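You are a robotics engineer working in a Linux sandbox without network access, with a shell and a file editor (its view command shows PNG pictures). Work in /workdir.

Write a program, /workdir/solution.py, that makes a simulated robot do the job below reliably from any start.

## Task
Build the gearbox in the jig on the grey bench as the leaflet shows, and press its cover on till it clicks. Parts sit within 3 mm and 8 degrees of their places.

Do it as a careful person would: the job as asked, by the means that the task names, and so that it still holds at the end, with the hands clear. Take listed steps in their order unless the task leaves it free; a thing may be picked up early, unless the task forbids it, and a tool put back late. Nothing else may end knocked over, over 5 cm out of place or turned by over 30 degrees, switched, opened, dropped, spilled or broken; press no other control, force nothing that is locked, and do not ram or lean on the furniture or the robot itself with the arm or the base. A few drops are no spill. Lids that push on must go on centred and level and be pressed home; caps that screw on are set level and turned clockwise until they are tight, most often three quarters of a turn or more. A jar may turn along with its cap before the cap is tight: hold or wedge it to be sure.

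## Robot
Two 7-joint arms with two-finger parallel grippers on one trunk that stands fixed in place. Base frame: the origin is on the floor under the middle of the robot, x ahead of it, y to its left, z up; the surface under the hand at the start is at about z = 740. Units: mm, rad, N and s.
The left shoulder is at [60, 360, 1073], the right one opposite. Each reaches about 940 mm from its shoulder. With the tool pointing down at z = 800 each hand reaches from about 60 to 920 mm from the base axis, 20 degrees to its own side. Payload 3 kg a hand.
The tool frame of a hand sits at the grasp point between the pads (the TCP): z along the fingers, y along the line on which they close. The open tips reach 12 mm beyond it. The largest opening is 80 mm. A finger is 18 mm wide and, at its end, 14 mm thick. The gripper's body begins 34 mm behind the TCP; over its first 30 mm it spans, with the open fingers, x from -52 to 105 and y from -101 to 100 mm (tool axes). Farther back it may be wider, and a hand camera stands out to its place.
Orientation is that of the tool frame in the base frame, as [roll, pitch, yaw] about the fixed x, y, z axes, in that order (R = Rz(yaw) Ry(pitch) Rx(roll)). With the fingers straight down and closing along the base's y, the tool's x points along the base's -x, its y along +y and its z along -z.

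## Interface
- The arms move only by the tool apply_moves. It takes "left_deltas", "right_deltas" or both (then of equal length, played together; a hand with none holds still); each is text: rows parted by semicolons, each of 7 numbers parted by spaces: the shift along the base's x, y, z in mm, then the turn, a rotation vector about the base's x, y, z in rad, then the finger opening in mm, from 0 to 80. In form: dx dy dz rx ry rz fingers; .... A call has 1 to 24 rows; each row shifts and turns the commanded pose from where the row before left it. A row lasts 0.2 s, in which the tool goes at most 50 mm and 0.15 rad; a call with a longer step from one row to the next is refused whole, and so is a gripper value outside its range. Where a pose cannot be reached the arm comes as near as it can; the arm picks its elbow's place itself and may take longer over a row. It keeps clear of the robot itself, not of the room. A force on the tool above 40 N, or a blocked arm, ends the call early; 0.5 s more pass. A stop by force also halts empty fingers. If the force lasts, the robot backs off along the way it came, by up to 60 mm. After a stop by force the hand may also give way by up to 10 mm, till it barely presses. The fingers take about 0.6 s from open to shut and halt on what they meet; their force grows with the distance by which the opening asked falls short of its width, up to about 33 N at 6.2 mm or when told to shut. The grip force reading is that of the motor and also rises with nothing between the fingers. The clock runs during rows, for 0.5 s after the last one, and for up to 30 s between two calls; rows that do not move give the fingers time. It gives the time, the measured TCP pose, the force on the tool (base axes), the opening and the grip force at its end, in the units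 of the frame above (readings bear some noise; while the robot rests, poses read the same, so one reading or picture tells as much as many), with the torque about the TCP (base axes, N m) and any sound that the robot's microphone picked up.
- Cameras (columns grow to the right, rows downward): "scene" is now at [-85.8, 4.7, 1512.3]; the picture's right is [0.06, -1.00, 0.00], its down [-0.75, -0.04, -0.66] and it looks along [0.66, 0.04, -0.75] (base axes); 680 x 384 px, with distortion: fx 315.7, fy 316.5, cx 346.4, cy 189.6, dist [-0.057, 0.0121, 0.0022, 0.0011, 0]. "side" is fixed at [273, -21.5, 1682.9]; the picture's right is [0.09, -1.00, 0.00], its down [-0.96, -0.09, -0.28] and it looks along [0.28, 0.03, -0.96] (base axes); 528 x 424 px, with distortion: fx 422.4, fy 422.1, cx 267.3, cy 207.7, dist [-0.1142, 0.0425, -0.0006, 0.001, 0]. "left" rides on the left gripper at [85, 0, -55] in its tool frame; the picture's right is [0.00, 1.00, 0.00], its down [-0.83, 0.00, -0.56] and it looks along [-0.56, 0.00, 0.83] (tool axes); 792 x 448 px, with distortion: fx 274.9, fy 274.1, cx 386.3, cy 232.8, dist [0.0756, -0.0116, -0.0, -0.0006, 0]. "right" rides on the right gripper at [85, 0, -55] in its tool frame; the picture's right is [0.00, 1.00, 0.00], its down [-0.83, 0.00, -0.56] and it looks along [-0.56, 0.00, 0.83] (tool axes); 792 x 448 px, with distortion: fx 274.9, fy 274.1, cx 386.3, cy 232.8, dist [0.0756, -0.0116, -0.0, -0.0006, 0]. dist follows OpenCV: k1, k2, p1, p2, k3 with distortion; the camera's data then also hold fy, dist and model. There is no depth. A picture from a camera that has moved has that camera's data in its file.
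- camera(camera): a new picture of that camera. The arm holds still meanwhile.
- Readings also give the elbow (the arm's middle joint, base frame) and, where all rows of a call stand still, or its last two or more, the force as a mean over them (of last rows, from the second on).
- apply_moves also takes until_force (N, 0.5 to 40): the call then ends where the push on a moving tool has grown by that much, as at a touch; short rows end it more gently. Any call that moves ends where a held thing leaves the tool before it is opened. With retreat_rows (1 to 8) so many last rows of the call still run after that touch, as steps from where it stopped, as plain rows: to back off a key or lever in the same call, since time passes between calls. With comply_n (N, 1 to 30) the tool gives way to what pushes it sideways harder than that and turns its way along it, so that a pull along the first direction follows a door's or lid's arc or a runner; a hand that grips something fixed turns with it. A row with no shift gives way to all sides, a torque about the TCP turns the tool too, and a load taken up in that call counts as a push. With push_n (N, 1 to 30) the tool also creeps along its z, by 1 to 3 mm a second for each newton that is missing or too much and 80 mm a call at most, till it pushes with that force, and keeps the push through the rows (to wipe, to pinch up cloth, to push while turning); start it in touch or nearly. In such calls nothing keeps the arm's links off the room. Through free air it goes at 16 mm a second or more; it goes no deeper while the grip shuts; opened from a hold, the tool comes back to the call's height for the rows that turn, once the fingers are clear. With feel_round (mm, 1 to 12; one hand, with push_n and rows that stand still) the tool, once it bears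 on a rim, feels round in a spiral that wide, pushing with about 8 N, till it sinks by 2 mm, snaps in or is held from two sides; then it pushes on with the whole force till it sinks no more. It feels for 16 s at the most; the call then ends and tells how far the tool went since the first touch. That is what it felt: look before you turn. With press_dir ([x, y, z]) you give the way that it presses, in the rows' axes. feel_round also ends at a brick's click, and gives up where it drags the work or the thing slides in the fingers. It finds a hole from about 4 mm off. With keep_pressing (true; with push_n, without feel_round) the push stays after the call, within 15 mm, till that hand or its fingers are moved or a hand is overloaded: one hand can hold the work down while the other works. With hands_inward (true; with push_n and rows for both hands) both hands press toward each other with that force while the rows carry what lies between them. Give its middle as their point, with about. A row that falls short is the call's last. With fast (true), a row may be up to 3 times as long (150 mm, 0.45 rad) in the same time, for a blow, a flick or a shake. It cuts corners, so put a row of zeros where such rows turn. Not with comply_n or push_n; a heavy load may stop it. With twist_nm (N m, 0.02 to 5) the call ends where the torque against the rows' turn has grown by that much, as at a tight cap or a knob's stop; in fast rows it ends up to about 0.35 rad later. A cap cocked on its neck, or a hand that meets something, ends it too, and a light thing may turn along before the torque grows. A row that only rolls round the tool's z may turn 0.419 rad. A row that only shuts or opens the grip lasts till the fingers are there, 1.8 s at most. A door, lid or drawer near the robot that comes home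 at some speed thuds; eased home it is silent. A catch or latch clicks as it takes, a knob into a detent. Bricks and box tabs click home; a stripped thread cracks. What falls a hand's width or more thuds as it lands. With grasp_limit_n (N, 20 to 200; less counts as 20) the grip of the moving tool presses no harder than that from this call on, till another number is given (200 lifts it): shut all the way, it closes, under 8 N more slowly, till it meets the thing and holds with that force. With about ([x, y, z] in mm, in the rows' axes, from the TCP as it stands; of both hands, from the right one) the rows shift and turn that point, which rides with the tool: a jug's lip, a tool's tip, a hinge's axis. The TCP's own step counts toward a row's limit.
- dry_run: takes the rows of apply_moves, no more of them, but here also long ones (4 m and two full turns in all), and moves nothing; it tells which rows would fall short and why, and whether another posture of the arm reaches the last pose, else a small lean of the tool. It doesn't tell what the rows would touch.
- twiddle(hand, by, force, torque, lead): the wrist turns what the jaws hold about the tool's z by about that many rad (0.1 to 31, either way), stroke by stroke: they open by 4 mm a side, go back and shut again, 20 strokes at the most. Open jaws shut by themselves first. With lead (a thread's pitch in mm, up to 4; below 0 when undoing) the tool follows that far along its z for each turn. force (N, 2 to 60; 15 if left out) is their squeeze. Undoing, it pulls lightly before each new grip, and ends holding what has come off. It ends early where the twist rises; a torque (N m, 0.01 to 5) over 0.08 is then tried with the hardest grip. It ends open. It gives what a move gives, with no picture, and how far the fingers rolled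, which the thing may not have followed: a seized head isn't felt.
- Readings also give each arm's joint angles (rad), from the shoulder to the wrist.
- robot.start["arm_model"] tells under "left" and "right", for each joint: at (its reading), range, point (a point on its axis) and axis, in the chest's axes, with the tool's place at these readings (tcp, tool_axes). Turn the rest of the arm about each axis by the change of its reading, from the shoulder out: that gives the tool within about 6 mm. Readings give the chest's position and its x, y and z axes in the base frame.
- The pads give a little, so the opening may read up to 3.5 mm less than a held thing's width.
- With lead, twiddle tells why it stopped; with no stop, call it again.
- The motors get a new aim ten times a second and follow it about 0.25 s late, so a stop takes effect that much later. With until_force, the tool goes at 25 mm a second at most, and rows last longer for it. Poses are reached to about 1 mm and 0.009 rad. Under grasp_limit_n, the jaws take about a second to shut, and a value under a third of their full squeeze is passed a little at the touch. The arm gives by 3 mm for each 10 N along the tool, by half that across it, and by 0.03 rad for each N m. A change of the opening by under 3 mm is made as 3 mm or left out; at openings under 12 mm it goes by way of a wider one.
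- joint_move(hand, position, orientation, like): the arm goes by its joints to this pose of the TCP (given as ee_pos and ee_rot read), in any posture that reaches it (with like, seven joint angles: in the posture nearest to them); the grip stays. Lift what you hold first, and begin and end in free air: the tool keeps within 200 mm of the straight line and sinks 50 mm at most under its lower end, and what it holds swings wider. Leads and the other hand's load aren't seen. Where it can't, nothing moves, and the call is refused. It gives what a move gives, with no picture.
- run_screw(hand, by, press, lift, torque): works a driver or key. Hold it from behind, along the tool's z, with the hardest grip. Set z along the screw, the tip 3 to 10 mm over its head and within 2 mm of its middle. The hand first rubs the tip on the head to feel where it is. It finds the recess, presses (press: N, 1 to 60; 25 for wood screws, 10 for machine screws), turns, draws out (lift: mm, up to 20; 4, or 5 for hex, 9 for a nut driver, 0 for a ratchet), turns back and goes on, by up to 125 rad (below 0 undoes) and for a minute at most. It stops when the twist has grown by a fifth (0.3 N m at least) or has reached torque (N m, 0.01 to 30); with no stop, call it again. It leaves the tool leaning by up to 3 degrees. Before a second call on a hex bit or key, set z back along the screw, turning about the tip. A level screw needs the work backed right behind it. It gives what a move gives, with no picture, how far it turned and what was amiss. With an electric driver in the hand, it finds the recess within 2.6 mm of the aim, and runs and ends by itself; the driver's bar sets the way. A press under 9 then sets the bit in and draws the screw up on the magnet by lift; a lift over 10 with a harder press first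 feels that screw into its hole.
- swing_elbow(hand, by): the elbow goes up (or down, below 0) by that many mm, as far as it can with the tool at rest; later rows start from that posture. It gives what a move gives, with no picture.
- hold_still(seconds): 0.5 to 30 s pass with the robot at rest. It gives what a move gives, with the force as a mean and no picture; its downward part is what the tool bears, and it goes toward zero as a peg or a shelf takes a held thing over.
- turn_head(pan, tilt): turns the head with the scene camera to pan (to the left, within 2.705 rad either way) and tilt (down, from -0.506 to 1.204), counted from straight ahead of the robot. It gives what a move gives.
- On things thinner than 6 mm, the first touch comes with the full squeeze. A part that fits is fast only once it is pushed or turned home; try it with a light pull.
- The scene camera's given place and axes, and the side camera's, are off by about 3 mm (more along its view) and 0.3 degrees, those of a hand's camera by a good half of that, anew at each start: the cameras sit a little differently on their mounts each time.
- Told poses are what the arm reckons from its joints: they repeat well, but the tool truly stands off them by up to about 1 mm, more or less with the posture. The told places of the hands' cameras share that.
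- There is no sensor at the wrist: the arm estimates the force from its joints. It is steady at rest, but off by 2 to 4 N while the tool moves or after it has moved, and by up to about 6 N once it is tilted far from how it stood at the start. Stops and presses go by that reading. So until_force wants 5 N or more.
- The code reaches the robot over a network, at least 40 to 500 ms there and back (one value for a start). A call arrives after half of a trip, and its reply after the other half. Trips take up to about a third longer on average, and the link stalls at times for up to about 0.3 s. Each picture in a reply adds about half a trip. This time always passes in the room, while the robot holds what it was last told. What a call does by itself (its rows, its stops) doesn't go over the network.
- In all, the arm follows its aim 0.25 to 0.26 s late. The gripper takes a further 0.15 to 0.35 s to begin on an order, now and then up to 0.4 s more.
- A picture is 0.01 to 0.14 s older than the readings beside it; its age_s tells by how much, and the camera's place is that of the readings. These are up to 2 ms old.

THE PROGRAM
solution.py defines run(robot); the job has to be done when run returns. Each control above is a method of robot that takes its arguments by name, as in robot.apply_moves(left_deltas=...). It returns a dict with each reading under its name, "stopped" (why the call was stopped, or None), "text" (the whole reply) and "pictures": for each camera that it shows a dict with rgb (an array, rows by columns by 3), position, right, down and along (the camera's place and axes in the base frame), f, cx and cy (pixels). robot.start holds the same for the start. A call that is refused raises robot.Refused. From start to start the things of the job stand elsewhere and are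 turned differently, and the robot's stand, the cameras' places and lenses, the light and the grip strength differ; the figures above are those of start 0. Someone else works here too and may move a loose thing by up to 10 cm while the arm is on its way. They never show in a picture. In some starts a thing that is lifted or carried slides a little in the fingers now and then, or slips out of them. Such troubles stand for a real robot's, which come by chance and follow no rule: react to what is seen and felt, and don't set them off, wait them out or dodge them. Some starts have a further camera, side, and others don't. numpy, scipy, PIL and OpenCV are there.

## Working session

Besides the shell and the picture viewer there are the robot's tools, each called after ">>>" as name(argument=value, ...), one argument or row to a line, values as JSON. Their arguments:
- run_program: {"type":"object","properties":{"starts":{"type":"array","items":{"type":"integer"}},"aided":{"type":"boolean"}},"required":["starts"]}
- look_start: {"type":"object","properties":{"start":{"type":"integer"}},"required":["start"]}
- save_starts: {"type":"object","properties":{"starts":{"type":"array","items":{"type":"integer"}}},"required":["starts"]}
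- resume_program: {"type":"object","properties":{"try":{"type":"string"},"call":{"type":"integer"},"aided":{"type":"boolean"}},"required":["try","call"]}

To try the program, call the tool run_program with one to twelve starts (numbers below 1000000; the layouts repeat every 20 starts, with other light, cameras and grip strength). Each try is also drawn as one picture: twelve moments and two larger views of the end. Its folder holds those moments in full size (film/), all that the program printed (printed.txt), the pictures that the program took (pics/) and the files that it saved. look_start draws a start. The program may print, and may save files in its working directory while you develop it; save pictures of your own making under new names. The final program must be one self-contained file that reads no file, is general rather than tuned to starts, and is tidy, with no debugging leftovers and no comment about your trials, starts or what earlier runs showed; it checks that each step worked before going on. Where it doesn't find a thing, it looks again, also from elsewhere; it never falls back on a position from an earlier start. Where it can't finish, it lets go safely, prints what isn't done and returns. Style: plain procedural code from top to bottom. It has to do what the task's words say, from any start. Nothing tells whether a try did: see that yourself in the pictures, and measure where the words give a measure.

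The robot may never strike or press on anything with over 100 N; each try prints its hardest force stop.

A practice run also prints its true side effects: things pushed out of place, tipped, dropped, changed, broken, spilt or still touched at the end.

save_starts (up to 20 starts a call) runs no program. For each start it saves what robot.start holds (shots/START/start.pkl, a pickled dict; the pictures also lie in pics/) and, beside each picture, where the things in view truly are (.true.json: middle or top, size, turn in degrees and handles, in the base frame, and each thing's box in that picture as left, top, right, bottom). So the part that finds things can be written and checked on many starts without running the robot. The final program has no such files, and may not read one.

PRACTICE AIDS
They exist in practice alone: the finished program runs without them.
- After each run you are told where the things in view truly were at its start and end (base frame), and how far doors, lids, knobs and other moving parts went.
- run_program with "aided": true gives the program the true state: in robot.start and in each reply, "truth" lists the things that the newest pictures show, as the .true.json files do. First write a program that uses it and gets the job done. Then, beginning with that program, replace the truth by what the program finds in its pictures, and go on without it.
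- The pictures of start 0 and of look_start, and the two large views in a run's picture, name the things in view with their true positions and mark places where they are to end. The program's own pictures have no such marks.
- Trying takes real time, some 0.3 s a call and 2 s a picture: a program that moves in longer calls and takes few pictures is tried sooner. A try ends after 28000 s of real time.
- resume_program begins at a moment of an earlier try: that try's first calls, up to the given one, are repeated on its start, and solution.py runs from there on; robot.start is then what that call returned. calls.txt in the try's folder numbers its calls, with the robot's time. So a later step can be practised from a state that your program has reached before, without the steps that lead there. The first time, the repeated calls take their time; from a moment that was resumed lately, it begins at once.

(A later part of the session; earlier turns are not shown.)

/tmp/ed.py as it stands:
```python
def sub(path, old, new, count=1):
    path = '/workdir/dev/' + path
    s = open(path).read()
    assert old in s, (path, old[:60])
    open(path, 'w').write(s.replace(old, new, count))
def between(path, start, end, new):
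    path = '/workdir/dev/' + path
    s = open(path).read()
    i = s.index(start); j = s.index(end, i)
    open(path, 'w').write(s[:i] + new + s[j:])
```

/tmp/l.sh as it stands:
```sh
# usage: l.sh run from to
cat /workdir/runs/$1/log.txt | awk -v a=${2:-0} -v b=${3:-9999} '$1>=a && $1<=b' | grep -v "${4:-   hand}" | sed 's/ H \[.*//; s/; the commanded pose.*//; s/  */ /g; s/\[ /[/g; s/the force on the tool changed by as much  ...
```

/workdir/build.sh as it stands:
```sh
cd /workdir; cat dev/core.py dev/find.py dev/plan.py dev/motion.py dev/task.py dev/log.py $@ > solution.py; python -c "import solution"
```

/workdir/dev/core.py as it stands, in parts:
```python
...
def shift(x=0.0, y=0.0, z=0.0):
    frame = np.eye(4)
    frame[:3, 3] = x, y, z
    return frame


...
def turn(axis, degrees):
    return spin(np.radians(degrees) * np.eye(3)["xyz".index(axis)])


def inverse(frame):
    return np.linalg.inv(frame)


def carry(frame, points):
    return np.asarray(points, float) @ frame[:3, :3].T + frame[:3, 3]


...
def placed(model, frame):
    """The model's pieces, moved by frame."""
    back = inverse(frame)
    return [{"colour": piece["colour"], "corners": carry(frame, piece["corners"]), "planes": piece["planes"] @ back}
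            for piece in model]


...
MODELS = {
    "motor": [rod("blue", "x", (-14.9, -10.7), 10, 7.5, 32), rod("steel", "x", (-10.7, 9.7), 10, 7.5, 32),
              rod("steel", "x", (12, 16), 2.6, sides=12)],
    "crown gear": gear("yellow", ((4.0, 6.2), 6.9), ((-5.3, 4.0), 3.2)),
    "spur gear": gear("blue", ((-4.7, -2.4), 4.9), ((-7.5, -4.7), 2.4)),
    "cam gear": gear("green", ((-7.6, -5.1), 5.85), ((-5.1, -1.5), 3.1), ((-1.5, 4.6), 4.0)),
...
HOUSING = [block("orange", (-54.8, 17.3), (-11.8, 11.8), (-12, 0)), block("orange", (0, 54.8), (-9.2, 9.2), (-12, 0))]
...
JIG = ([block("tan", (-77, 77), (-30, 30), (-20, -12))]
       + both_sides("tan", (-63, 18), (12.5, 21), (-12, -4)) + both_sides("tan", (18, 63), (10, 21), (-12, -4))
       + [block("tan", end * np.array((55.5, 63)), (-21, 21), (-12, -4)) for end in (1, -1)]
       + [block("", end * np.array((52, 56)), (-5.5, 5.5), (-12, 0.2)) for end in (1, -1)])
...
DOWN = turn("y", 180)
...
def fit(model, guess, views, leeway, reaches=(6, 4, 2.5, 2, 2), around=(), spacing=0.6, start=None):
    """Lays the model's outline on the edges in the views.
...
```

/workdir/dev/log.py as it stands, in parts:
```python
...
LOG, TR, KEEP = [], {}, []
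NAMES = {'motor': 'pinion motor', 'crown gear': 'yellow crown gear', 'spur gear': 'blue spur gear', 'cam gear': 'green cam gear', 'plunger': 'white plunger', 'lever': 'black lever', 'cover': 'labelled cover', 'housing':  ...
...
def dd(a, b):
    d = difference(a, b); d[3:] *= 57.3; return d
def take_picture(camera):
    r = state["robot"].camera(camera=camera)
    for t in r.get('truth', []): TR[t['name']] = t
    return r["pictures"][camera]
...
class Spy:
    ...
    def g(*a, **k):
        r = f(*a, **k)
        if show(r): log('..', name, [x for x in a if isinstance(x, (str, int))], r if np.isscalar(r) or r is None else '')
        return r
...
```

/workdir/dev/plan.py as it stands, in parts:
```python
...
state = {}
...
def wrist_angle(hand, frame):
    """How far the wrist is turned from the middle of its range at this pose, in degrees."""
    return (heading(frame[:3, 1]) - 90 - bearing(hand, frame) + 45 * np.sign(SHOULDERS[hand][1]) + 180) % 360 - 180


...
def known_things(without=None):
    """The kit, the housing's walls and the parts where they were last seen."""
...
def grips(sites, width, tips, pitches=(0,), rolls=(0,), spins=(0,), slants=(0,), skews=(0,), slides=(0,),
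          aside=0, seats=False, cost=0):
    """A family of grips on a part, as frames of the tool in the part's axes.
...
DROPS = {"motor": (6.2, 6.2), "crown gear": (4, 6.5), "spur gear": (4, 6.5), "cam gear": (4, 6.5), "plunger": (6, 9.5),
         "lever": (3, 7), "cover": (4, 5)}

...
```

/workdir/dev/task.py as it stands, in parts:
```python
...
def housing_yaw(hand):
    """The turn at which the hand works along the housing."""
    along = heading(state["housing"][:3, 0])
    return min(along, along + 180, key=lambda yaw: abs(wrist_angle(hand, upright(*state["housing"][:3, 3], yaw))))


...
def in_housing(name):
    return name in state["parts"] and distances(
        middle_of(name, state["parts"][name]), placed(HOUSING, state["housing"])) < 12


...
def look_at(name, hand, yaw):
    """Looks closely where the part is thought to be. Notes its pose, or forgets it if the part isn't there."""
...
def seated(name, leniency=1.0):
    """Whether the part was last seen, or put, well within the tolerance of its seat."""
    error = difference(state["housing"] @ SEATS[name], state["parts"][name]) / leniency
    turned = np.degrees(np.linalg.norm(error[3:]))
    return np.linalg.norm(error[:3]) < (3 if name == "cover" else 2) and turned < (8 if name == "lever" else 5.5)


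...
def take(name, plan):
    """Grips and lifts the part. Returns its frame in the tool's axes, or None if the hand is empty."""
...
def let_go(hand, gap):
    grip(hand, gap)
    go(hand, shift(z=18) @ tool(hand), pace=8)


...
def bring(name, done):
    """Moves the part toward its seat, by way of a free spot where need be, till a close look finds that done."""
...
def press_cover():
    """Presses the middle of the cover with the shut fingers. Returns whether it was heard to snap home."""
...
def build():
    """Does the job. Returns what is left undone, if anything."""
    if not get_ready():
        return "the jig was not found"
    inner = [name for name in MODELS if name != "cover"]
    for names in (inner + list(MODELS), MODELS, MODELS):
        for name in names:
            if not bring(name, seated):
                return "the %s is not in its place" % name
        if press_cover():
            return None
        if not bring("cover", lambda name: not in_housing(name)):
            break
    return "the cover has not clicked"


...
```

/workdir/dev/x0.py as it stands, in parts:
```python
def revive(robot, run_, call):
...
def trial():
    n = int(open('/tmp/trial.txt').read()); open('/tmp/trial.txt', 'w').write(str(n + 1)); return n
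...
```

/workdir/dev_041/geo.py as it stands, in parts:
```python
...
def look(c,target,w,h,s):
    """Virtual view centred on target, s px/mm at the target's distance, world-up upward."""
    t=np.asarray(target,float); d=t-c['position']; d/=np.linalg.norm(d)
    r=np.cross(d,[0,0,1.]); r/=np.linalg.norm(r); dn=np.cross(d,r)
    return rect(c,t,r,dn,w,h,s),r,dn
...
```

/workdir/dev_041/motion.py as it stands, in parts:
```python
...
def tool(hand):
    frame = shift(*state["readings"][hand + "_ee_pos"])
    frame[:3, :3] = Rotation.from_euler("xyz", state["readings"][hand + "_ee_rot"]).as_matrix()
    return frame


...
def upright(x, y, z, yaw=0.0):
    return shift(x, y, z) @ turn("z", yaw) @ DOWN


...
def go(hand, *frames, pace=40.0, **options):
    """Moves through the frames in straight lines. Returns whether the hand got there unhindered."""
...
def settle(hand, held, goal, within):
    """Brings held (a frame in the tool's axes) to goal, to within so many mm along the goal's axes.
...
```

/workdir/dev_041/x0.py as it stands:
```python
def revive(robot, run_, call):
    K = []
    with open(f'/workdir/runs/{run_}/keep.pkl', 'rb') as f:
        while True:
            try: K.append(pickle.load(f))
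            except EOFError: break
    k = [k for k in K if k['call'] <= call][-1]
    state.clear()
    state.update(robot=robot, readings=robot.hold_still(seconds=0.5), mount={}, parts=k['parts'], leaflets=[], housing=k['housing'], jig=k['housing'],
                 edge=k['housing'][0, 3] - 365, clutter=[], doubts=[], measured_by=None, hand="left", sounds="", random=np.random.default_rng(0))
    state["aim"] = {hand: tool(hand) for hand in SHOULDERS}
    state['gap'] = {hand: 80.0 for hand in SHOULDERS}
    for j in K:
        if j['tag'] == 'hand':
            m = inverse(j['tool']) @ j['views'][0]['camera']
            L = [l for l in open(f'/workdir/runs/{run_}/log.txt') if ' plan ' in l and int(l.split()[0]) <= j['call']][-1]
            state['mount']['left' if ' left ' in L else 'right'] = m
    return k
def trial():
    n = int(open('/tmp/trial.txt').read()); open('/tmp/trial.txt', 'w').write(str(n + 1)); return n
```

```bash
cd /workdir; for d in runs/03[1-9]* runs/04[0-9]* runs/05[0-4]*; do if grep -qs "look cover.*SEAT" $d/log.txt; then echo -n "${d:5} "; grep -E "look cover.*SEAT" $d/log.txt | sed 's/.*SEAT//; s/ T\[[^]]*\]//; s/ H .*//; s/  */ /g' | tr '\n' '|'; echo; fi; done; grep -n "def lower_to_seat" -A22 dev_041/task.py; for r in 043 044 045 046 047; do head -c 900 runs/${r}_*/printed.txt; echo; done
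```

```text
031_start42  [ 0. -0.1 1.2 -0. -0.4 -0.2] y-90 t0|
031_start46  [-0.1 0.4 1. -1.5 -0.1 -0.5] y-90 t0|
031_start47  [-0.3 0.4 1.4 0.2 -0.3 0. ] y-90 t0|
031_start49  [0.2 0.5 0.8 2.3 0. 0.4] y-89 t0|
031_start50  [ 0. -0.6 1.9 0.9 -0.2 -0.3] y-90 t0|
036_start54  [ 0.1 0.4 1.3 0.2 -0.4 -0.1] y-90 t0|
036_start55  [-1.1 -0.9 1. 1.6 0.2 -1.8] y-92 t0|
036_start57  [-0.6 0.4 1.2 1. -0.4 -0.1] y-90 t0|
036_start58  [ 0.6 0.3 1.3 0.3 -0.2 -0.2] y-90 t0|
036_start59  [ 0.1 0.3 1.4 3.3 -0.2 -0.2] y-90 t0|
040_start40  [ 0.5 0.7 1.2 -1.5 -0.4 0.3] y-90 t0|
040_start43  [-0.8 0.3 1. 2.6 -0.5 0.2] y-89 t0|
040_start44  [-0. 0.5 1.3 0.2 -0.3 -0.2] y-90 t0|
040_start45  [-0.2 -0.6 1.3 -0.2 -0.5 0.8] y-89 t0|
040_start51  [-0.9 -0.1 1.3 2.7 -0.1 0.1] y-90 t0|
040_start52  [-0.4 0.5 1.2 -2.7 -0.6 -0. ] y-90 t0|
040_start53  [-0.5 0. 1.5 -1.7 -0.1 0.2] y-90 t0|
042_start60  [ 0.1 1.2 1.8 2. -0.5 -1.4] y-91 t0|
042_start62  [-0.3 0.3 1.2 -0.8 -0.3 -0.1] y-90 t0|
042_start63  [-0.3 -0.1 1.5 -0.8 -0.5 0.7] y-89 t0|
042_start64  [-0.7 0.9 1.5 1. -0.3 0. ] y-90 t0|
042_start66  [ 0.1 0.7 1.6 -0.8 -0.6 -0.1] y-90 t0|
042_start68  [ 1.2 0.3 1.1 1.2 -0.3 -0.1] y-90 t0|
042_start69  [ 0.1 0.1 1. -0.3 -0. 0.4] y-90 t0|
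042_start71  [ 0. -1. 1.3 -1.4 -0.3 -0.3] y-90 t0|
212:def lower_to_seat(name, hand, held, goal):
213-    if name == "motor":
214-        feel_for_bay(hand, held)
215-    elif go(hand, goal @ inverse(held), until_force=8):
216-        settle(hand, held, goal, (0.4, 0.2, 0.5))
217-        if name == "cover":
218-            go(hand, shift(z=-6) @ tool(hand), until_force=5)
219-
220-
221-def put(name, plan, held):
222-    """Carries the part to its place, lowers it and lets go.
223-
224-    A part that has slid in the fingers is laid aside. Where the way is barred, it goes back to where it lay.
225-    """
226-    hand, (width, wide) = plan["hand"], plan["gaps"]
227-    goal = plan["put"] @ inverse(plan["held"])
228-    if travel(hand, shift(z=12) @ goal @ inverse(held), name):
229-        if not sits_true(name, plan, held):
230-            aside = way_to_lay(name, hand, plan, free_spots(name), np.inf)[1]
231-            if aside is not None:
232-                return put(name, dict(plan, put=aside, seats=False), held)
233-        if plan["seats"]:
234-            lower_to_seat(name, hand, held, goal)
{'left_ee_pos': [571.1, 93.3, 776.1], 'left_ee_rot': [3.122, 0.002, 1.594], 'left_wrist_force': [-2.2, -1.4, -1.1], 'left_mean force': [-1.97, -1.45, -1.11], 'left_moment': [0.01, -0.18, 0.02], 'left_finger_gap': 0.0, 'left_finger_force': 26.1}

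{'left_ee_pos': [671.4, 292.8, 776.4], 'left_ee_rot': [3.119, 0.0, 1.574], 'left_wrist_force': [0.6, 1.1, -1.4], 'left_mean force': [0.51, 1.02, -1.34], 'left_moment': [0.02, 0.07, -0.01], 'left_finger_gap': 0.0, 'left_finger_force': 24.6}

[  0.1  -0.6 -16.6   0.   -0.1   0.1]
touch [ 0.4  0.1 -1.5  0.  -0.1  0.1] [-1.9, -2.8, -1.6]
touch [ 0.2  0.6 -1.4  0.1 -0.1  0. ] [0.3, -2.7, -0.9]
2.2 [ 0.  -0.2 -2.4  0.  -0.1 -0.1] 1.0 [-0.6, 0.2, -0.6] [ 0.1 -0.1 -1.7  0.  -0.1 -0.1]
2.5 [-0.2  0.  -2.7  0.  -0.1  0.3] 1.0 [0.7, -0.8, -0.1] [-0.2  0.  -2.9  0.  -0.1  0.3]
2.8 [-0.4 -0.1 -2.7 -0.5  0.3 -0.1] 1.0 [-0.2, -1.1, -0.4] [-0.4 -0.2 -2.9 -0.5  0.3 -0.1]
3.1 [-0.3  0.  -3.   0.  -0.1  0.3] 1.0 [-1.0, -1.6, -1.0] [-0.3  0.  -3.2  0.  -0.1  0.3]
3.4 [ 0.1  0.1 -3.2  0.4  0.3 -0.2] 1.0 [0.8, -2.8, 0.0] [ 0.1 -0.3 -3.4 -0.   0.2 -0.2]
3.7 [ 0.1 -0.1 -3.8 -0.1  0.2 -0.2] 0.0 [1.5, -2.3, -1.1] [ 0.  -0.1 -3.8 -0.1  0.2 -0.2]

[ -0.5  -0.5 -16.2  -0.   -0.    0. ]
touch [ 0.5  0.  -1.2 -0.  -0.   0. ] [0.3, 1.4, -0.1]
touch [ 0.3  0.3 -1.1 -0.  -0.   0. ] [-0.1, 0.8, -0.7]
2.2 [ 0.4  0.1 -2.3 -0.1 -0.1  0.2] 1.0 [0.6, 0.7, -1.5] [-0.3  0.2 -2.2 -0.2  0.3  0.2]
2.5 [-0.   0.1 -2.4 -0.3  0.2  0.2] 1.0 [0.6, 0.6, -0.5] [-0.  -0.  -2.3 -0.3  0.2  0.2]
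2.8 [ 0.1 -0.  -2.7  0.4 -0.2 -0.4] 1.0 [-0.2, 0.1, 0.1] [ 0.3 -0.1 -2.8  0.4 -0.2 -0.4]
3.1 [ 0.1 -0.2 -3.2 -0.  -0.2  0. ] 1.0 [-0.2, 1.4, -1.3] [ 0.1 -0.3 -3.1 -0.  -0.3  0. ]
3.4 [ 0.4  0.2 -3.2 -0.1  0.2 -0.5] 0.0 [0.1, 0.5, -1.2] [ 0.3  0.3 -3.6 -0.1  0.2 -0.5]
3.7 [-0.1 -0.3 -3.6 -0.  -0.1 -0.2] 1.0 [0.1, 1.3, -1.5] [-0.2 -0.4 -3.7  0.3 -0.1  0.2]

start z 791.00 [1.3, 0.9, -0.5] [('hou', [616.0, -19.0, 754.0], -90.0, 0), ('plu', [615.0, -55.0, 754.0], 91.0, 0), ('cov', [615.0, -21.0, 780.0], -90.0, 1), ('lev', [621.0, -37.0, 757.0], -89.0, 0)]
down z 779.90 [0.5, 1.5, -0.2] [('hou', [616.0, -19.0, 754.0], -90.0, 0), ('plu', [615.0, -55.0, 754.0], 91.0, 0), ('cov', [616.0, -21.0, 768.0], -90.0, 1), ('lev', [621.0, -37.0, 757.0], -89.0, 0)]
settled z 779.00 [0.5, 1.8, -0.5] [('hou', [615.0, -20.0, 754.0], -90.0, 0), ('plu', [615.0, -56.0, 754.0], 93.0, 0), ('cov', [616.0, -21.0, 767.0], -90.0, 2), ('lev', [621.0, -38.0, 757.0], -91.0, 0)]
touch z 777.10 [0.5, 1.7, -0.9] [('hou', [616.0, -20.0, 754.0], -90.0, 0), ('plu', [615.0, -56.0, 754.0], 93.0, 0), ('cov', [616.0, -21.0, 766.0], -91.0, 0), ('lev', [621.0, -38.0, 757.0], -91.0, 0)]
open z 777.10 [1.1, 1.6, -1.4] [('hou', [616.0, -20.0, 754.0], -90.0, 0), ('plu', [615.0, -56.0, 75
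```

```bash
cd /workdir; cat > dev/x.py <<'E'
def run(robot):
    k = revive(Spy(robot), '063_start91', 480); name = 'cover'; hand = 'right'; ims = []
    state['gap'][hand] = 20
    held = inverse(k['tool']) @ k['frame']
    go(hand, shift(z=100) @ tool(hand))
    go(hand, upright(520, -80, 900, 0))
    go(hand, shift(520, -60, 900) @ turn('x', 80) @ DOWN)
    C = tool(hand) @ held; print(C.round(2))
    for dx, pitch, dist in ((0, 30, 25), (40, 30, 25), (-40, 30, 25), (0, 0, 0)):
        T = shift(C[0, 3] + dx, C[1, 3] + dist + 20, C[2, 3] + 15 + (20 if pitch == 0 else 0)) @ turn('z', -90) @ turn('y', -pitch) @ DOWN
        print(go('left', shift(y=60) @ T, T))
        ims.append(take_picture('left')['rgb'])
    cv2.imwrite('seq.png', np.vstack([np.hstack([i[:, :, ::-1] for i in ims[j:j + 2]]) for j in (0, 2)]))
E
sh build.sh dev/x0.py dev/x.py
```

```text
(no output)
```

>>> resume_program(
  try="063_start91",
  call=495,
  aided=true,
)

```text
start 91: the program ran to its end; ended at 841 s after 12 calls; force stops 0; side effects: gb cover is still touched; picture: runs/067_start91/film.png
truly, at the start (base frame, mm): pinion motor middle [700.0, 174.0, 748.0], turned -172.0 degrees; yellow crown gear middle [600.0, 126.0, 745.0], turned 139.0 degrees; blue spur gear middle [625.0, 247.0, 760.0], turned -90.0 degrees; green cam gear middle [625.0, 163.0, 760.0], turned -90.0 degrees; white plunger middle [625.0, -110.0, 757.0], turned 90.0 degrees; black lever middle [715.0, 5.0, 747.0], turned 1.0 degrees; labelled cover middle [673.0, -185.0, 744.0], turned -96.0 degrees; pond disc middle [650.0, -355.0, 754.0], turned -90.0 degrees; open housing middle [665.0, 30.0, 754.0], turned -90.0 degrees; gearbox leaflet middle [896.0, 80.0, 873.0],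 turned -96.0 degrees; orange fish middle [780.0, -310.0, 759.0], turned -140.0 degrees; orange fish middle [780.0, -354.0, 759.0], turned -90.0 degrees; orange fish middle [780.0, -398.0, 759.0], turned -40.0 degrees
truly, at the end (base frame, mm): pinion motor middle [666.0, 67.0, 757.0], turned -90.0 degrees; yellow crown gear middle [666.0, 47.0, 758.0], turned -90.0 degrees; blue spur gear middle [666.0, 39.0, 758.0], turned -90.0 degrees; green cam gear middle [666.0, 30.0, 758.0], turned -89.0 degrees; white plunger middle [665.0, -7.0, 754.0], turned 90.0 degrees; black lever middle [671.0, 12.0, 757.0], turned -89.0 degrees; labelled cover middle [500.0, -50.0, 898.0], turned 180.0 degrees; open housing middle [666.0, 30.0, 754.0], turned -90.0 degrees; pond disc middle [650.0, -355.0, 754.0], turned -90.0 degrees; orange fish middle [780.0, -310.0, 759.0], turned -140.0 degrees; gearbox leaflet middle [896.0, 80.0, 873.0], turned -96.0 degrees; orange fish middle [780.0, -354.0, 759.0], turned -90.0 degrees; orange fish middle [780.0, -398.0, 759.0], turned -40.0 degrees
[[ -1.   -0.   -0.  499. ]
 [  0.   -0.2  -1.  -45.6]
 [ -0.   -1.    0.2 897.3]
 [  0.    0.    0.    1. ]]
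True
True
True
True
```

View /workdir/runs/067_start91/seq.png

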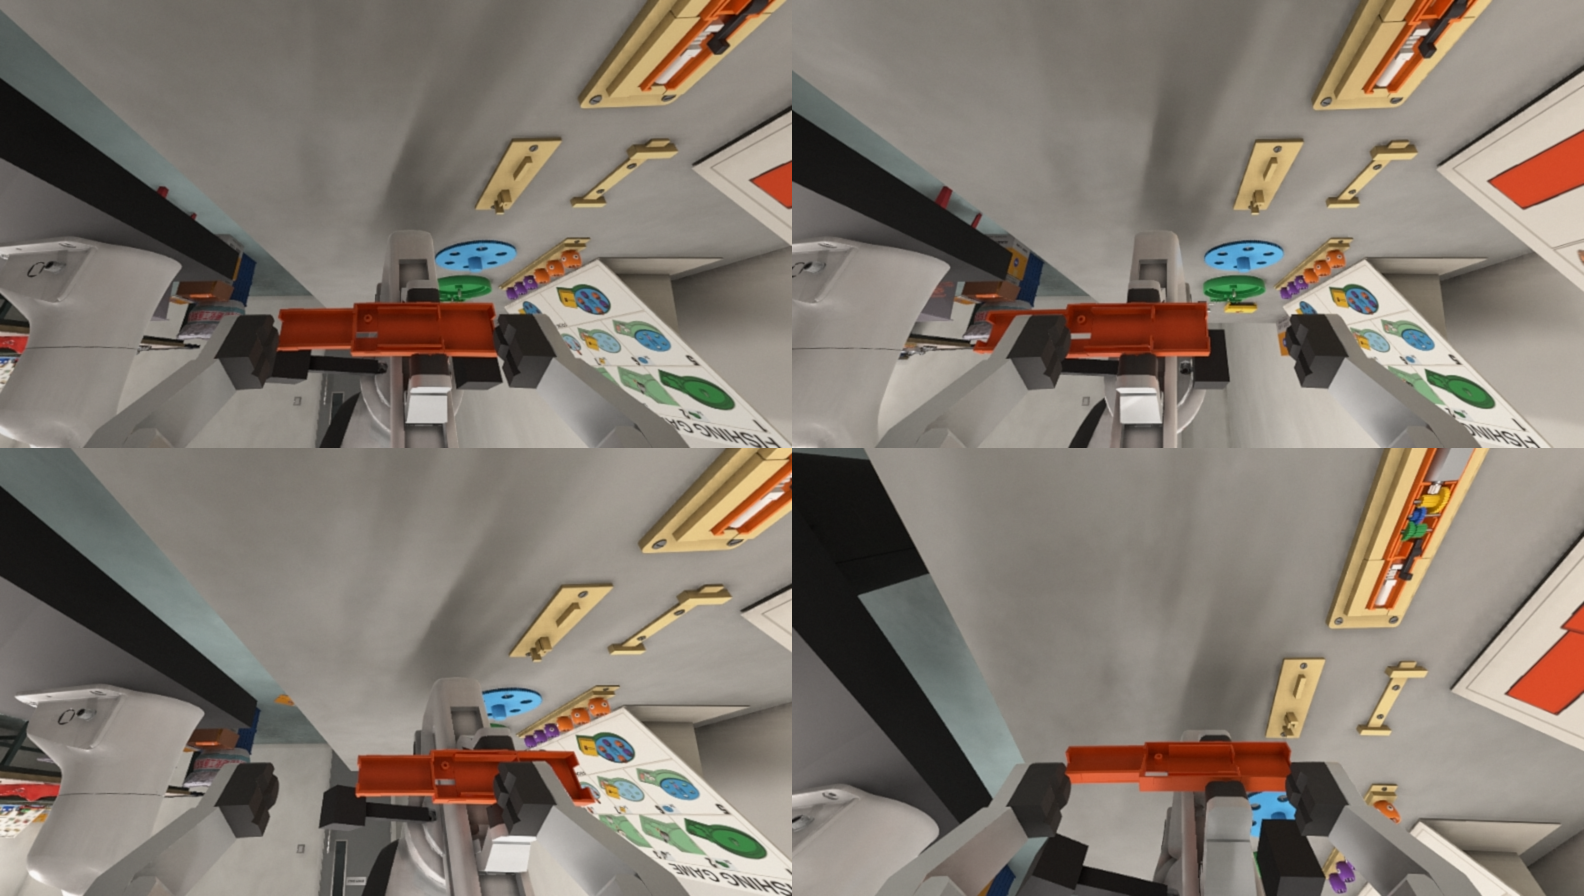

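```bash
cd /workdir; python - <<'E'
import cv2, numpy as np
im=cv2.imread('runs/067_start91/seq.png').astype(np.float32)
def z(a): 
    a=cv2.resize(a,None,fx=5,fy=5,interpolation=cv2.INTER_CUBIC); return np.clip((np.clip(a,0,255)/255)**0.7*280,0,255).astype(np.uint8)
cv2.imwrite('/tmp/a.png',np.vstack([z(im[295:365,265:515]),z(im[735:800,1050:1300]),z(im[295:365,970:1220])]))
E
```

```text
(no output)
```

View /tmp/a.png

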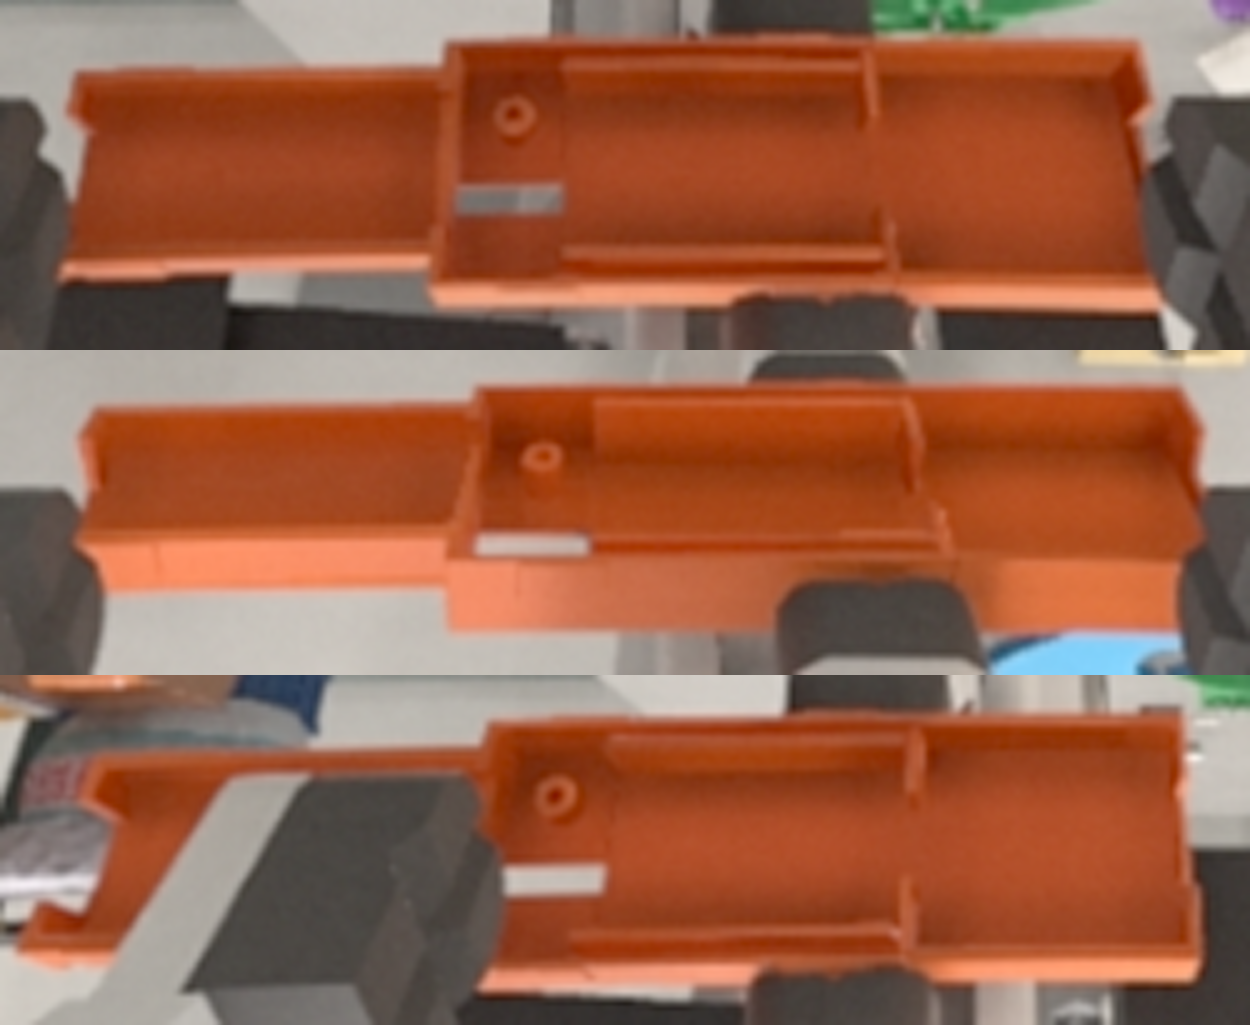

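```bash
cd /workdir; cat > dev/x.py <<'E'
def snap():
    return np.array([np.r_[TR[NAMES[n]]['centre'], TR[NAMES[n]]['yaw']] for n in ('housing', 'plunger', 'lever')])
def run(robot):
    k = revive(Spy(robot), '063_start91', 480); name = 'cover'; hand = 'right'
    state['gap'][hand] = 20
    held = inverse(k['tool']) @ k['frame']
    rng = np.random.default_rng(trial())
    conds = [(-3, 4, 30), (-3, 2.2, 30), (-3, 1.0, 30), (-3, 4, 60), (-20, 2.2, 30)] * 5
    H = state['housing']; go(hand, shift(z=12) @ H @ inverse(held)); look(hand)
    prev = (-20, 2.2, 30)
    for c in conds + [None]:
        site, h, op = prev
        go(hand, shift(z=12) @ H @ inverse(held))
        seen, share = fit(MODELS[name], tool(hand) @ held, [look(hand)], (2, 0.3, 2, 0.3, 1, 0.3), around=known_things(name))
        held = inverse(tool(hand)) @ seen
        before = snap()
        off = rng.uniform(-1, 1, 3) * [0.5, 0.4, 0.2]
        goal = H @ shift(off[0], off[1], h) @ turn('z', off[2])
        settle(hand, held, shift(z=9 - h) @ goal, (0.8, 0.4, 1)); go(hand, shift(z=h - 9) @ state['aim'][hand], until_force=8); ok = settle(hand, held, goal, (0.4, 0.2, 0.5))
        look(hand); mid = snap(); e = dd(H, tool(hand) @ held)
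        let_go(hand, op); state['parts'][name] = H @ shift(z=1.2)
        look_at(name, hand, housing_yaw(hand))
        if name not in state['parts']: break
        d1 = (mid - before).astype(int); d2 = (snap() - mid).astype(int)
        print(prev, ok, 'aim', e[[0, 1, 2, 5]], 'land', dd(H, state['parts'][name])[[0, 1, 2, 5]], 'held:', d1.tolist() if d1.any() else '', 'rel:', d2.tolist() if d2.any() else '')
        if c is None: break
        prev = c
        holds = grips([shift(c[0], 0, 1.5)], 24, [(0, 0, 0)], seats=True)
        hold = min(holds, key=lambda g: abs(wrist_angle(hand, state['parts'][name] @ g['take'])))
        plan = dict(hold, hand=hand, gaps=(24, 30), take=state['parts'][name] @ hold['take'], slack=9)
        held = take(name, plan)
        if held is None: print('take failed'); break
        del state['parts'][name]
        go(hand, shift(z=25) @ tool(hand)); v = look(hand)
        F, s = fit(HOUSING, H, [v], (2, 2, .01, .01, .01, 1), around=placed(JIG, H) + placed(MODELS[name], tool(hand) @ held), spacing=1)
        if s > 0.4: H = F
E
echo 0 > /tmp/trial.txt; sh build.sh dev/x0.py dev/x.py
```

```text
(no output)
```

>>> resume_program(
  try="063_start91",
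  call=495,
  aided=true,
)

```text
start 91: the program crashed; ended at 823 s after 5 calls; force stops 0; side effects: gb cover is still touched; picture: runs/068_start91/film.png
truly, at the start (base frame, mm): pinion motor middle [700.0, 174.0, 748.0], turned -172.0 degrees; yellow crown gear middle [600.0, 126.0, 745.0], turned 139.0 degrees; blue spur gear middle [625.0, 247.0, 760.0], turned -90.0 degrees; green cam gear middle [625.0, 163.0, 760.0], turned -90.0 degrees; white plunger middle [625.0, -110.0, 757.0], turned 90.0 degrees; black lever middle [715.0, 5.0, 747.0], turned 1.0 degrees; labelled cover middle [673.0, -185.0, 744.0], turned -96.0 degrees; pond disc middle [650.0, -355.0, 754.0], turned -90.0 degrees; open housing middle [665.0, 30.0, 754.0], turned -90.0 degrees; gearbox leaflet middle [896.0, 80.0, 873.0], turned -96.0 degrees; orange fish middle [780.0, -310.0, 759.0], turned -140.0 degrees; orange fish middle [780.0, -354.0, 759.0], turned -90.0 degrees; orange fish middle [780.0, -398.0, 759.0], turned -40.0 degrees
truly, at the end (base frame, mm): pinion motor middle [666.0, 67.0, 757.0], turned -90.0 degrees; yellow crown gear middle [666.0, 47.0, 758.0], turned -90.0 degrees; blue spur gear middle [666.0, 39.0, 758.0], turned -90.0 degrees; white plunger middle [665.0, -7.0, 754.0], turned 90.0 degrees; labelled cover middle [666.0, 30.0, 777.0], turned -90.0 degrees; open housing middle [666.0, 30.0, 754.0], turned -90.0 degrees; gearbox leaflet middle [896.0, 80.0, 873.0], turned -96.0 degrees; orange fish middle [780.0, -310.0, 759.0], turned -140.0 degrees; pond disc middle [650.0, -355.0, 754.0], turned -90.0 degrees; orange fish middle [780.0, -354.0, 759.0], turned -90.0 degrees
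Traceback (most recent call last):
  File "solution.py", line 1565, in run
    before = snap()
  File "solution.py", line 1551, in snap
    return np.array([np.r_[TR[NAMES[n]]['centre'], TR[NAMES[n]]['yaw']] for n in ('housing', 'plunger', 'lever')])
                           ~~^^^^^^^^^^
KeyError: 'black lever'
```

```bash
cd /workdir; sed -i "s/    state\['gap'\]\[hand\] = 20/    state['gap'][hand] = 20; TR.update(k['truth'])/" dev/x.py; sh build.sh dev/x0.py dev/x.py
```

```text
(no output)
```

>>> resume_program(
  try="063_start91",
  call=495,
  aided=true,
)

```text
start 91: the program ran to its end; ended at 1990 s after 893 calls; force stops 0; side effects: none; picture: runs/069_start91/film.png
truly, at the start (base frame, mm): pinion motor middle [700.0, 174.0, 748.0], turned -172.0 degrees; yellow crown gear middle [600.0, 126.0, 745.0], turned 139.0 degrees; blue spur gear middle [625.0, 247.0, 760.0], turned -90.0 degrees; green cam gear middle [625.0, 163.0, 760.0], turned -90.0 degrees; white plunger middle [625.0, -110.0, 757.0], turned 90.0 degrees; black lever middle [715.0, 5.0, 747.0], turned 1.0 degrees; labelled cover middle [673.0, -185.0, 744.0], turned -96.0 degrees; pond disc middle [650.0, -355.0, 754.0], turned -90.0 degrees; open housing middle [665.0, 30.0, 754.0], turned -90.0 degrees; gearbox leaflet middle [896.0, 80.0, 873.0], turned -96.0 degrees; orange fish middle [780.0, -310.0, 759.0], turned -140.0 degrees; orange fish middle [780.0, -354.0, 759.0], turned -90.0 degrees; orange fish middle [780.0, -398.0, 759.0], turned -40.0 degrees
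truly, at the end (base frame, mm): pinion motor middle [665.0, 67.0, 757.0], turned -91.0 degrees; white plunger middle [663.0, -8.0, 754.0], turned 87.0 degrees; labelled cover middle [665.0, 30.0, 766.0], turned -90.0 degrees; open housing middle [665.0, 30.0, 754.0], turned -90.0 degrees; gearbox leaflet middle [896.0, 80.0, 873.0], turned -96.0 degrees; orange fish middle [780.0, -310.0, 759.0], turned -140.0 degrees
rel: [[0, 0, 0, 0], [2, -1, 0, 5], [0, 0, 0, 0]]
(-3, 4, 60) True aim [-0.4 -0.6  4.   0.1] land [-1.  -0.2  1.3 -0. ] held: [[0, 0, 0, 0], [1, 0, 0, 0], [0, 0, 0, 0]] rel: [[1, 1, 0, 0], [-2, 0, 0, -6], [0, 0, 0, 0]]
(-20, 2.2, 30) True aim [-0.1 -0.5  2.7  0.1] land [ 0.3 -0.   1.3 -0.8] held:  rel: [[1, -1, 0, 0], [1, -1, 0, 0], [0, 0, 0, 0]]
(-3, 4, 30) True aim [0.2 0.3 4.3 0.3] land [-1.3 -0.1  1.2  1.4] held: [[0, 0, 0, 0], [0, 0, 1, 0], [0, 0, 0, 0]] rel: [[0, 1, 0, 0], [0, 0, -1, 0], [0, 0, 0, 0]]
(-3, 2.2, 30) True aim [-0.5  0.2  2.7 -0.2] land [0.8 0.9 1.3 0. ] held: [[1, 0, 0, 0], [1, 0, 0, 0], [0, 0, 0, 0]] rel: 
(-3, 1.0, 30) True aim [-0.6  0.3  1.4  0.1] land [-0.8  0.7  1.1  0.1] held: [[0, 1, 0, 0], [0, 1, 1, 0], [0, 0, 0, 0]] rel: [[0, 0, 0, 0], [3, 0, -1, 1], [0, 0, 0, 0]]
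(-3, 4, 60) True aim [0.1 0.1 3.4 0.4] land [-0.4  0.   1.1  0.2] held: [[0, -1, 0, 0], [0, 0, 0, -1], [0, 0, 0, 0]] rel: 
(-20, 2.2, 30) True aim [-0.   0.1  2.5 -0. ] land [0.1 0.2 1.4 0.1] held: [[1, 0, 0, 0], [1, -1, 0, 1], [0, 0, 0, 0]] rel: [[-1, 0, 0, 0], [0, 0, 0, 0], [0, 0, 0, 0]]
(-3, 4, 30) True aim [-0.3  0.2  3.8 -0. ] land [-1.1 -2.2  1.   0.4] held: [[0, 0, 0, 0], [-1, 1, 0, 3], [0, 0, 0, 0]] rel: [[0, 0, 0, 0], [-1, 0, 0, 3], [0, 1, 0, -4]]
(-3, 2.2, 30) True aim [ 0.2 -0.1  2.   0.5] land [-0.4 -0.3  2.2  0.5] held: [[0, -1, 0, 0], [0, 0, 0, 0], [0, 0, 0, 0]] rel: 
(-3, 1.0, 30) True aim [-0.6 -0.3  1.   0.3] land [ 0.1 -0.2  1.3  0.4] held: [[0, 0, 0, 0], [-1, 0, 0, -2], [0, 0, 0, 0]] rel: 
(-3, 4, 60) True aim [-0.   0.2  4.2  0.2] land [-0.8 -0.4  1.   0.2] held:  rel: 
(-20, 2.2, 30) True aim [-0.3 -0.2  2.4  0.1] land [-0.2  0.4  1.1  1.3] held: [[0, 1, 0, 0], [-1, 1, 0, -2], [0, 0, 0, 0]] rel: [[1, 0, 0, 0], [1, 0, 0, 0], [1, 1, 0, 2]]
(-3, 4, 30) True aim [0.3 0.3 4.  0.4] land [-0.5  1.6  2.8  1.5] held:  rel: [[-1, 0, 0, 0], [-1, 0, 0, 0], [-1, 0, 0, -1]]
(-3, 2.2, 30) True aim [-0.4  0.1  2.3 -0.4] land [-0.6 -0.1  1.2  0.1] held: [[1, 0, 0, 0], [0, 0, 0, -2], [0, 0, 0, 0]] rel: [[0, -1, 0, 0], [0, 0, 0, 1], [0, 0, 0, 0]]
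(-3, 1.0, 30) True aim [ 0.4 -0.2  1.5 -0.1] land [-0.6  0.3  1.3 -0.2] held: [[0, 0, 0, 0], [2, 0, 0, -6], [0, 0, 0, 0]] rel: [[0, 0, 0, 0], [0, 1, 0, -1], [0, 0, 0, 0]]
(-3, 4, 60) True aim [ 0.7 -0.2  4.4 -0. ] land [-1.1 -0.1  1.2  1.3] held: [[0, 0, 0, 0], [0, -1, 0, 1], [0, 0, 0, 0]] rel: [[-1, 1, 0, 0], [0, 1, 0, 1], [0, 0, 0, 0]]
(-20, 2.2, 30) True aim [-0.4  0.2  2.  -0.2] land [-0.6  0.1  1.2  0.2] held:  rel:
```

```bash
cd /workdir; sed 's/, 0, 0\]/]/g; s/  */ /g; s/\[ /[/g' runs/069_start91/printed.txt | sort -s -k1,3 | cut -c1-200
```

```text
(-20, 2.2, 30) True aim [0.1 0.3 1.9 -0.4] land [0.3 -1.2 1.3 -0.9] held: [[0, -1], [0, 0], [0, 0]] rel: [[-1, 0], [0, 0, 0, 1], [0, 0]]
(-20, 2.2, 30) True aim [-0.1 -0.2 2. -0.2] land [0.7 0.1 1.3 -0.9] held: [[1, -1], [0, 0], [0, 0]] rel: 
(-20, 2.2, 30) True aim [-0.1 -0.5 2.7 0.1] land [0.3 -0. 1.3 -0.8] held: rel: [[1, -1], [1, -1], [0, 0]]
(-20, 2.2, 30) True aim [-0. 0.1 2.5 -0. ] land [0.1 0.2 1.4 0.1] held: [[1, 0], [1, -1, 0, 1], [0, 0]] rel: [[-1, 0], [0, 0], [0, 0]]
(-20, 2.2, 30) True aim [-0.3 -0.2 2.4 0.1] land [-0.2 0.4 1.1 1.3] held: [[0, 1], [-1, 1, 0, -2], [0, 0]] rel: [[1, 0], [1, 0], [1, 1, 0, 2]]
(-20, 2.2, 30) True aim [-0.4 0.2 2. -0.2] land [-0.6 0.1 1.2 0.2] held: rel: 
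(-3, 1.0, 30) True aim [-0.1 0.2 1.1 0.4] land [-0.2 -0.8 1.2 0.3] held: [[-1, 0], [0, 0, 1, 0], [0, 0]] rel: [[0, 0], [0, 0, -1, 0], [0, 0]]
(-3, 1.0, 30) True aim [-0. -0. 1.3 -0. ] land [-1. -0.7 1.1 -1.4] held: [[0, 0], [-1, -1, 0, 1], [0, 0]] rel: [[0, 0], [2, -1, 0, 5], [0, 0]]
(-3, 1.0, 30) True aim [-0.6 0.3 1.4 0.1] land [-0.8 0.7 1.1 0.1] held: [[0, 1], [0, 1, 1, 0], [0, 0]] rel: [[0, 0], [3, 0, -1, 1], [0, 0]]
(-3, 1.0, 30) True aim [-0.6 -0.3 1. 0.3] land [0.1 -0.2 1.3 0.4] held: [[0, 0], [-1, 0, 0, -2], [0, 0]] rel: 
(-3, 1.0, 30) True aim [0.4 -0.2 1.5 -0.1] land [-0.6 0.3 1.3 -0.2] held: [[0, 0], [2, 0, 0, -6], [0, 0]] rel: [[0, 0], [0, 1, 0, -1], [0, 0]]
(-3, 2.2, 30) True aim [0. 0.1 2.4 0.2] land [0.4 0. 1.4 0.1] held: [[-1, 0], [0, 0], [0, 0]] rel: [[1, 0], [0, 0], [0, 0]]
(-3, 2.2, 30) True aim [0.2 -0.2 2.2 0.3] land [1.2 0.1 1.1 0.3] held: [[-1, 0], [0, -1, 0, 1], [0, 0]] rel: 
(-3, 2.2, 30) True aim [-0.5 0.2 2.7 -0.2] land [0.8 0.9 1.3 0. ] held: [[1, 0], [1, 0], [0, 0]] rel: 
(-3, 2.2, 30) True aim [0.2 -0.1 2. 0.5] land [-0.4 -0.3 2.2 0.5] held: [[0, -1], [0, 0], [0, 0]] rel: 
(-3, 2.2, 30) True aim [-0.4 0.1 2.3 -0.4] land [-0.6 -0.1 1.2 0.1] held: [[1, 0], [0, 0, 0, -2], [0, 0]] rel: [[0, -1], [0, 0, 0, 1], [0, 0]]
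(-3, 4, 30) True aim [0.8 -0.1 3.8 -0. ] land [-0.9 0.8 1.3 0.2] held: rel: [[2, 1], [-2, 0, 0, -2], [0, 0]]
(-3, 4, 30) True aim [0.1 -0.2 4.3 0. ] land [-0.5 0.4 1.1 -0.1] held: rel: 
(-3, 4, 30) True aim [0.2 0.3 4.3 0.3] land [-1.3 -0.1 1.2 1.4] held: [[0, 0], [0, 0, 1, 0], [0, 0]] rel: [[0, 1], [0, 0, -1, 0], [0, 0]]
(-3, 4, 30) True aim [-0.3 0.2 3.8 -0. ] land [-1.1 -2.2 1. 0.4] held: [[0, 0], [-1, 1, 0, 3], [0, 0]] rel: [[0, 0], [-1, 0, 0, 3], [0, 1, 0, -4]]
(-3, 4, 30) True aim [0.3 0.3 4. 0.4] land [-0.5 1.6 2.8 1.5] held: rel: [[-1, 0], [-1, 0], [-1, 0, 0, -1]]
(-3, 4, 60) True aim [-0.3 0.1 4. -0. ] land [-0.4 -0.1 1.2 -0.6] held: rel: 
(-3, 4, 60) True aim [-0.4 -0.6 4. 0.1] land [-1. -0.2 1.3 -0. ] held: [[0, 0], [1, 0], [0, 0]] rel: [[1, 1], [-2, 0, 0, -6], [0, 0]]
(-3, 4, 60) True aim [0.1 0.1 3.4 0.4] land [-0.4 0. 1.1 0.2] held: [[0, -1], [0, 0, 0, -1], [0, 0]] rel: 
(-3, 4, 60) True aim [-0. 0.2 4.2 0.2] land [-0.8 -0.4 1. 0.2] held: rel: 
(-3, 4, 60) True aim [0.7 -0.2 4.4 -0. ] land [-1.1 -0.1 1.2 1.3] held: [[0, 0], [0, -1, 0, 1], [0, 0]] rel: [[-1, 1], [0, 1, 0, 1], [0, 0]]
```

```bash
cd /tmp; cat > e.py <<'E'
from ed import *
sub('plan.py', '"cover": (4, 5)}', '"cover": (2.3, 4)}')
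sub('task.py', '''    return np.linalg.norm(error[:3]) < (3 if name == "cover" else 2) and turned < (8 if name == "lever" else 5.5)
''', '''    return np.linalg.norm(error[:3]) < 2 and turned < (8 if name == "lever" else 5.5)


def cover_lies_square():
    """Whether both ends of the cover were last seen where it rests on the housing before it is pressed."""
    ends = np.array([(-55, 0, 0), (55, 0, 0)])
    seen = carry(inverse(state["housing"]) @ state["parts"]["cover"], ends)
    return np.all(np.abs(seen - ends - (0, 0, 1.2)) < (2, 2.2, 1.6))
''')
between('task.py', '    for names in (inner + list(MODELS)', '    return "the cover has not clicked"', '''    for names in [inner + inner] + [inner] * 4:
        for name in names:
            if not bring(name, seated):
                return "the %s is not in its place" % name
        if not bring("cover", in_housing):
            return "the cover is not on the housing"
        if cover_lies_square() and press_cover():
            return None
        if not bring("cover", lambda name: not in_housing(name)):
            break
''')
E
python e.py; cd /workdir; sh build.sh; sh /tmp/l.sh 063_start88 225 330 xxx; sh /tmp/l.sh 063_start87 270 330 xxx;  sh /tmp/l.sh 063_start85 330 430 xxx
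```

```text
 226 319 hand [0.1 0. 0.1] [-0. 0. -0.] 0.75 gap 17.6 T[-0.2 -0.1 0. ] y-90 t0 
 242 336 hand [0.1 -0.5 0.4] [0. 0. -0.] 0.38 gap 10.5 T[-0.1 -0.4 0.1] y-91 t1 
 245 341 .. take ['cam gear'] None
 255 356 look cam gear left ['0.08', '0.84'] at [575.3 143.2 749.8]  T[-0.3 -0.2 0.2] y175 t132
 262 370 look cam gear left ['0.87'] at [575.2 143.3 750.1]  T[-0.2 -0.3 -0.1] y175 t132
 264 370 plan cam gear left RELAY c17.0 (11.7, 17.7) take [573.3 137.1 761.3] y-106 p1 r0 put [489.6 -20. 756.1] y179 p11 r0 drop -11.9
 267 378 hand [0.1 -0.3 0.5] [0. 0. -0.1] 0.70 gap 17.6 T[-0.2 -0.3 -0.1] y175 t132 
 279 392 hand [0.1 -0.5 0.6] [0. -0. 0.] 0.36 gap 10.5 T[0.2 -0.3 -1.1] y174 t131 
 282 397 .. take ['cam gear'] None
 292 414 look cam gear right ['0.23', '0.83'] at [577.6 149.3 750. ]  T[-0.6 -0.3 -0. ] y174 t132
 294 414 plan cam gear right RELAY c23.6 (11.7, 17.7) take [573.8 137.3 762.3] y72 p-1 r0 put [483.4 -20. 756.1] y0 p-12 r0 drop -11.9
 300 436 !!  {'until_force': 8} stopped in row 6 (left hand): touch
 301 439 .. nudge ['cam gear'] True
 311 455 look cam gear right ['0.89'] at [579.9 151.4 749.7]  T[-0.9 -0.4 -0.7] y-174 t162
 313 455 plan cam gear right RELAY c23.0 (11.7, 17.7) take [580.4 138.8 761.9] y92 p-1 r0 put [483.4 -20. 756.1] y0 p-12 r0 drop -11.9
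 316 461 hand [-0. 0.3 -0.1] [-0. 0. 0.] 0.50 gap 17.6 T[-0.9 -0.4 -0.7] y-174 t162 
 329 476 hand [-0. 0.3 -0.1] [0. -0. -0.] 0.34 gap 9.9 T[-0.1 -0.4 0.3] y-176 t161 
 284 392 look cam gear left ['0.60'] at [504.8 -121.9 745.2]  T[61.2 -51.1 -0.2] y-41 t16
 286 392 plan cam gear left seat c0.4 (12.2, 18.2) take [505.9 -123.9 758.5] y-89 p0 r-11 put [613.7 -122.2 776. ] y-90 p0 r0 drop 4.0
 289 397 hand [-0. -0. -0.] [0. -0. -0.] 0.00 gap 17.9 T[61.2 -51.1 -0.2] y-41 t16 
 289 397 .. take ['cam gear'] None
 306 419 look cam gear right ['0.05'] at [504.8 -121.9 745.2]  T[61.2 -51.1 -0.2] y-41 t16
 306 419 .. look_at ['cam gear', 'right'] False
 330 528 look plunger left ['1.00'] SEAT [-0.1 -0.2 0.3 -0.1 0.6 0.4] T[-0.1 -0.3 -0.7] y90 t0
 339 543 look lever left ['0.75'] at [579.4 47.2 747.3]  T[-0.7 -0.2 0.4] y-133 t53
 341 543 plan lever left RELAY c23.2 (28.6, 34.6) take [573.2 42.2 761.2] y-19 p26 r3 put [485. -27.2 755.8] y5 p-24 r0 drop -7.5
 344 551 hand [-0. -0. 0.5] [0.1 0.1 0. ] 0.83 gap 34.5 T[-0.7 -0.2 0.4] y-133 t53 
 358 571 .. take ['lever'] None
 368 590 look lever left ['0.84', '0.79'] at [579.7 48.3 747.8]  T[-0.2 0. -0. ] y-128 t69
 370 590 plan lever left RELAY c26.8 (28.6, 34.6) take [575.1 42. 759.9] y164 p-26 r-6 put [485.3 -25.9 756. ] y179 p35 r0 drop -4.7
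 373 612 hand [0.6 -0.3 0.9] [0. -0. -0.] 0.46 gap 34.5 T[-0.2 0. -0. ] y-128 t69 
 389 633 hand [0. 0. 0.] [0. -0. -0.] 0.00 gap 27.6 T[-0.1 -0.7 1. ] y-127 t68 
 410 670 look lever left ['0.99'] at [497.5 -20.6 749.1]  T[-0.5 -0.1 0.8] y-90 t25
 412 670 plan lever left seat c2.9 (6.4, 12.4) take [497.4 -27.6 759.1] y-89 p25 r0 put [620.2 -34.8 775.1] y-90 p0 r0 drop 5.5
 415 677 hand [-0.1 0.3 1.8] [-0. 0.1 -0. ] 0.99 gap 12.3 T[-0.5 -0.1 0.8] y-90 t25 
 424 689 hand [-0.1 0.6 1.4] [-0. 0. 0.] 0.83 gap 5.4 T[0. -0.1 0.8] y-89 t25 
 427 694 hand [-0.1 0.7 2.2] [-0. 0. 0.1] 1.00 gap 5.4 T[-0.8 0.3 -0. ] y-90 t1 Hagain [0. -0.1 0.1] 0.76
```

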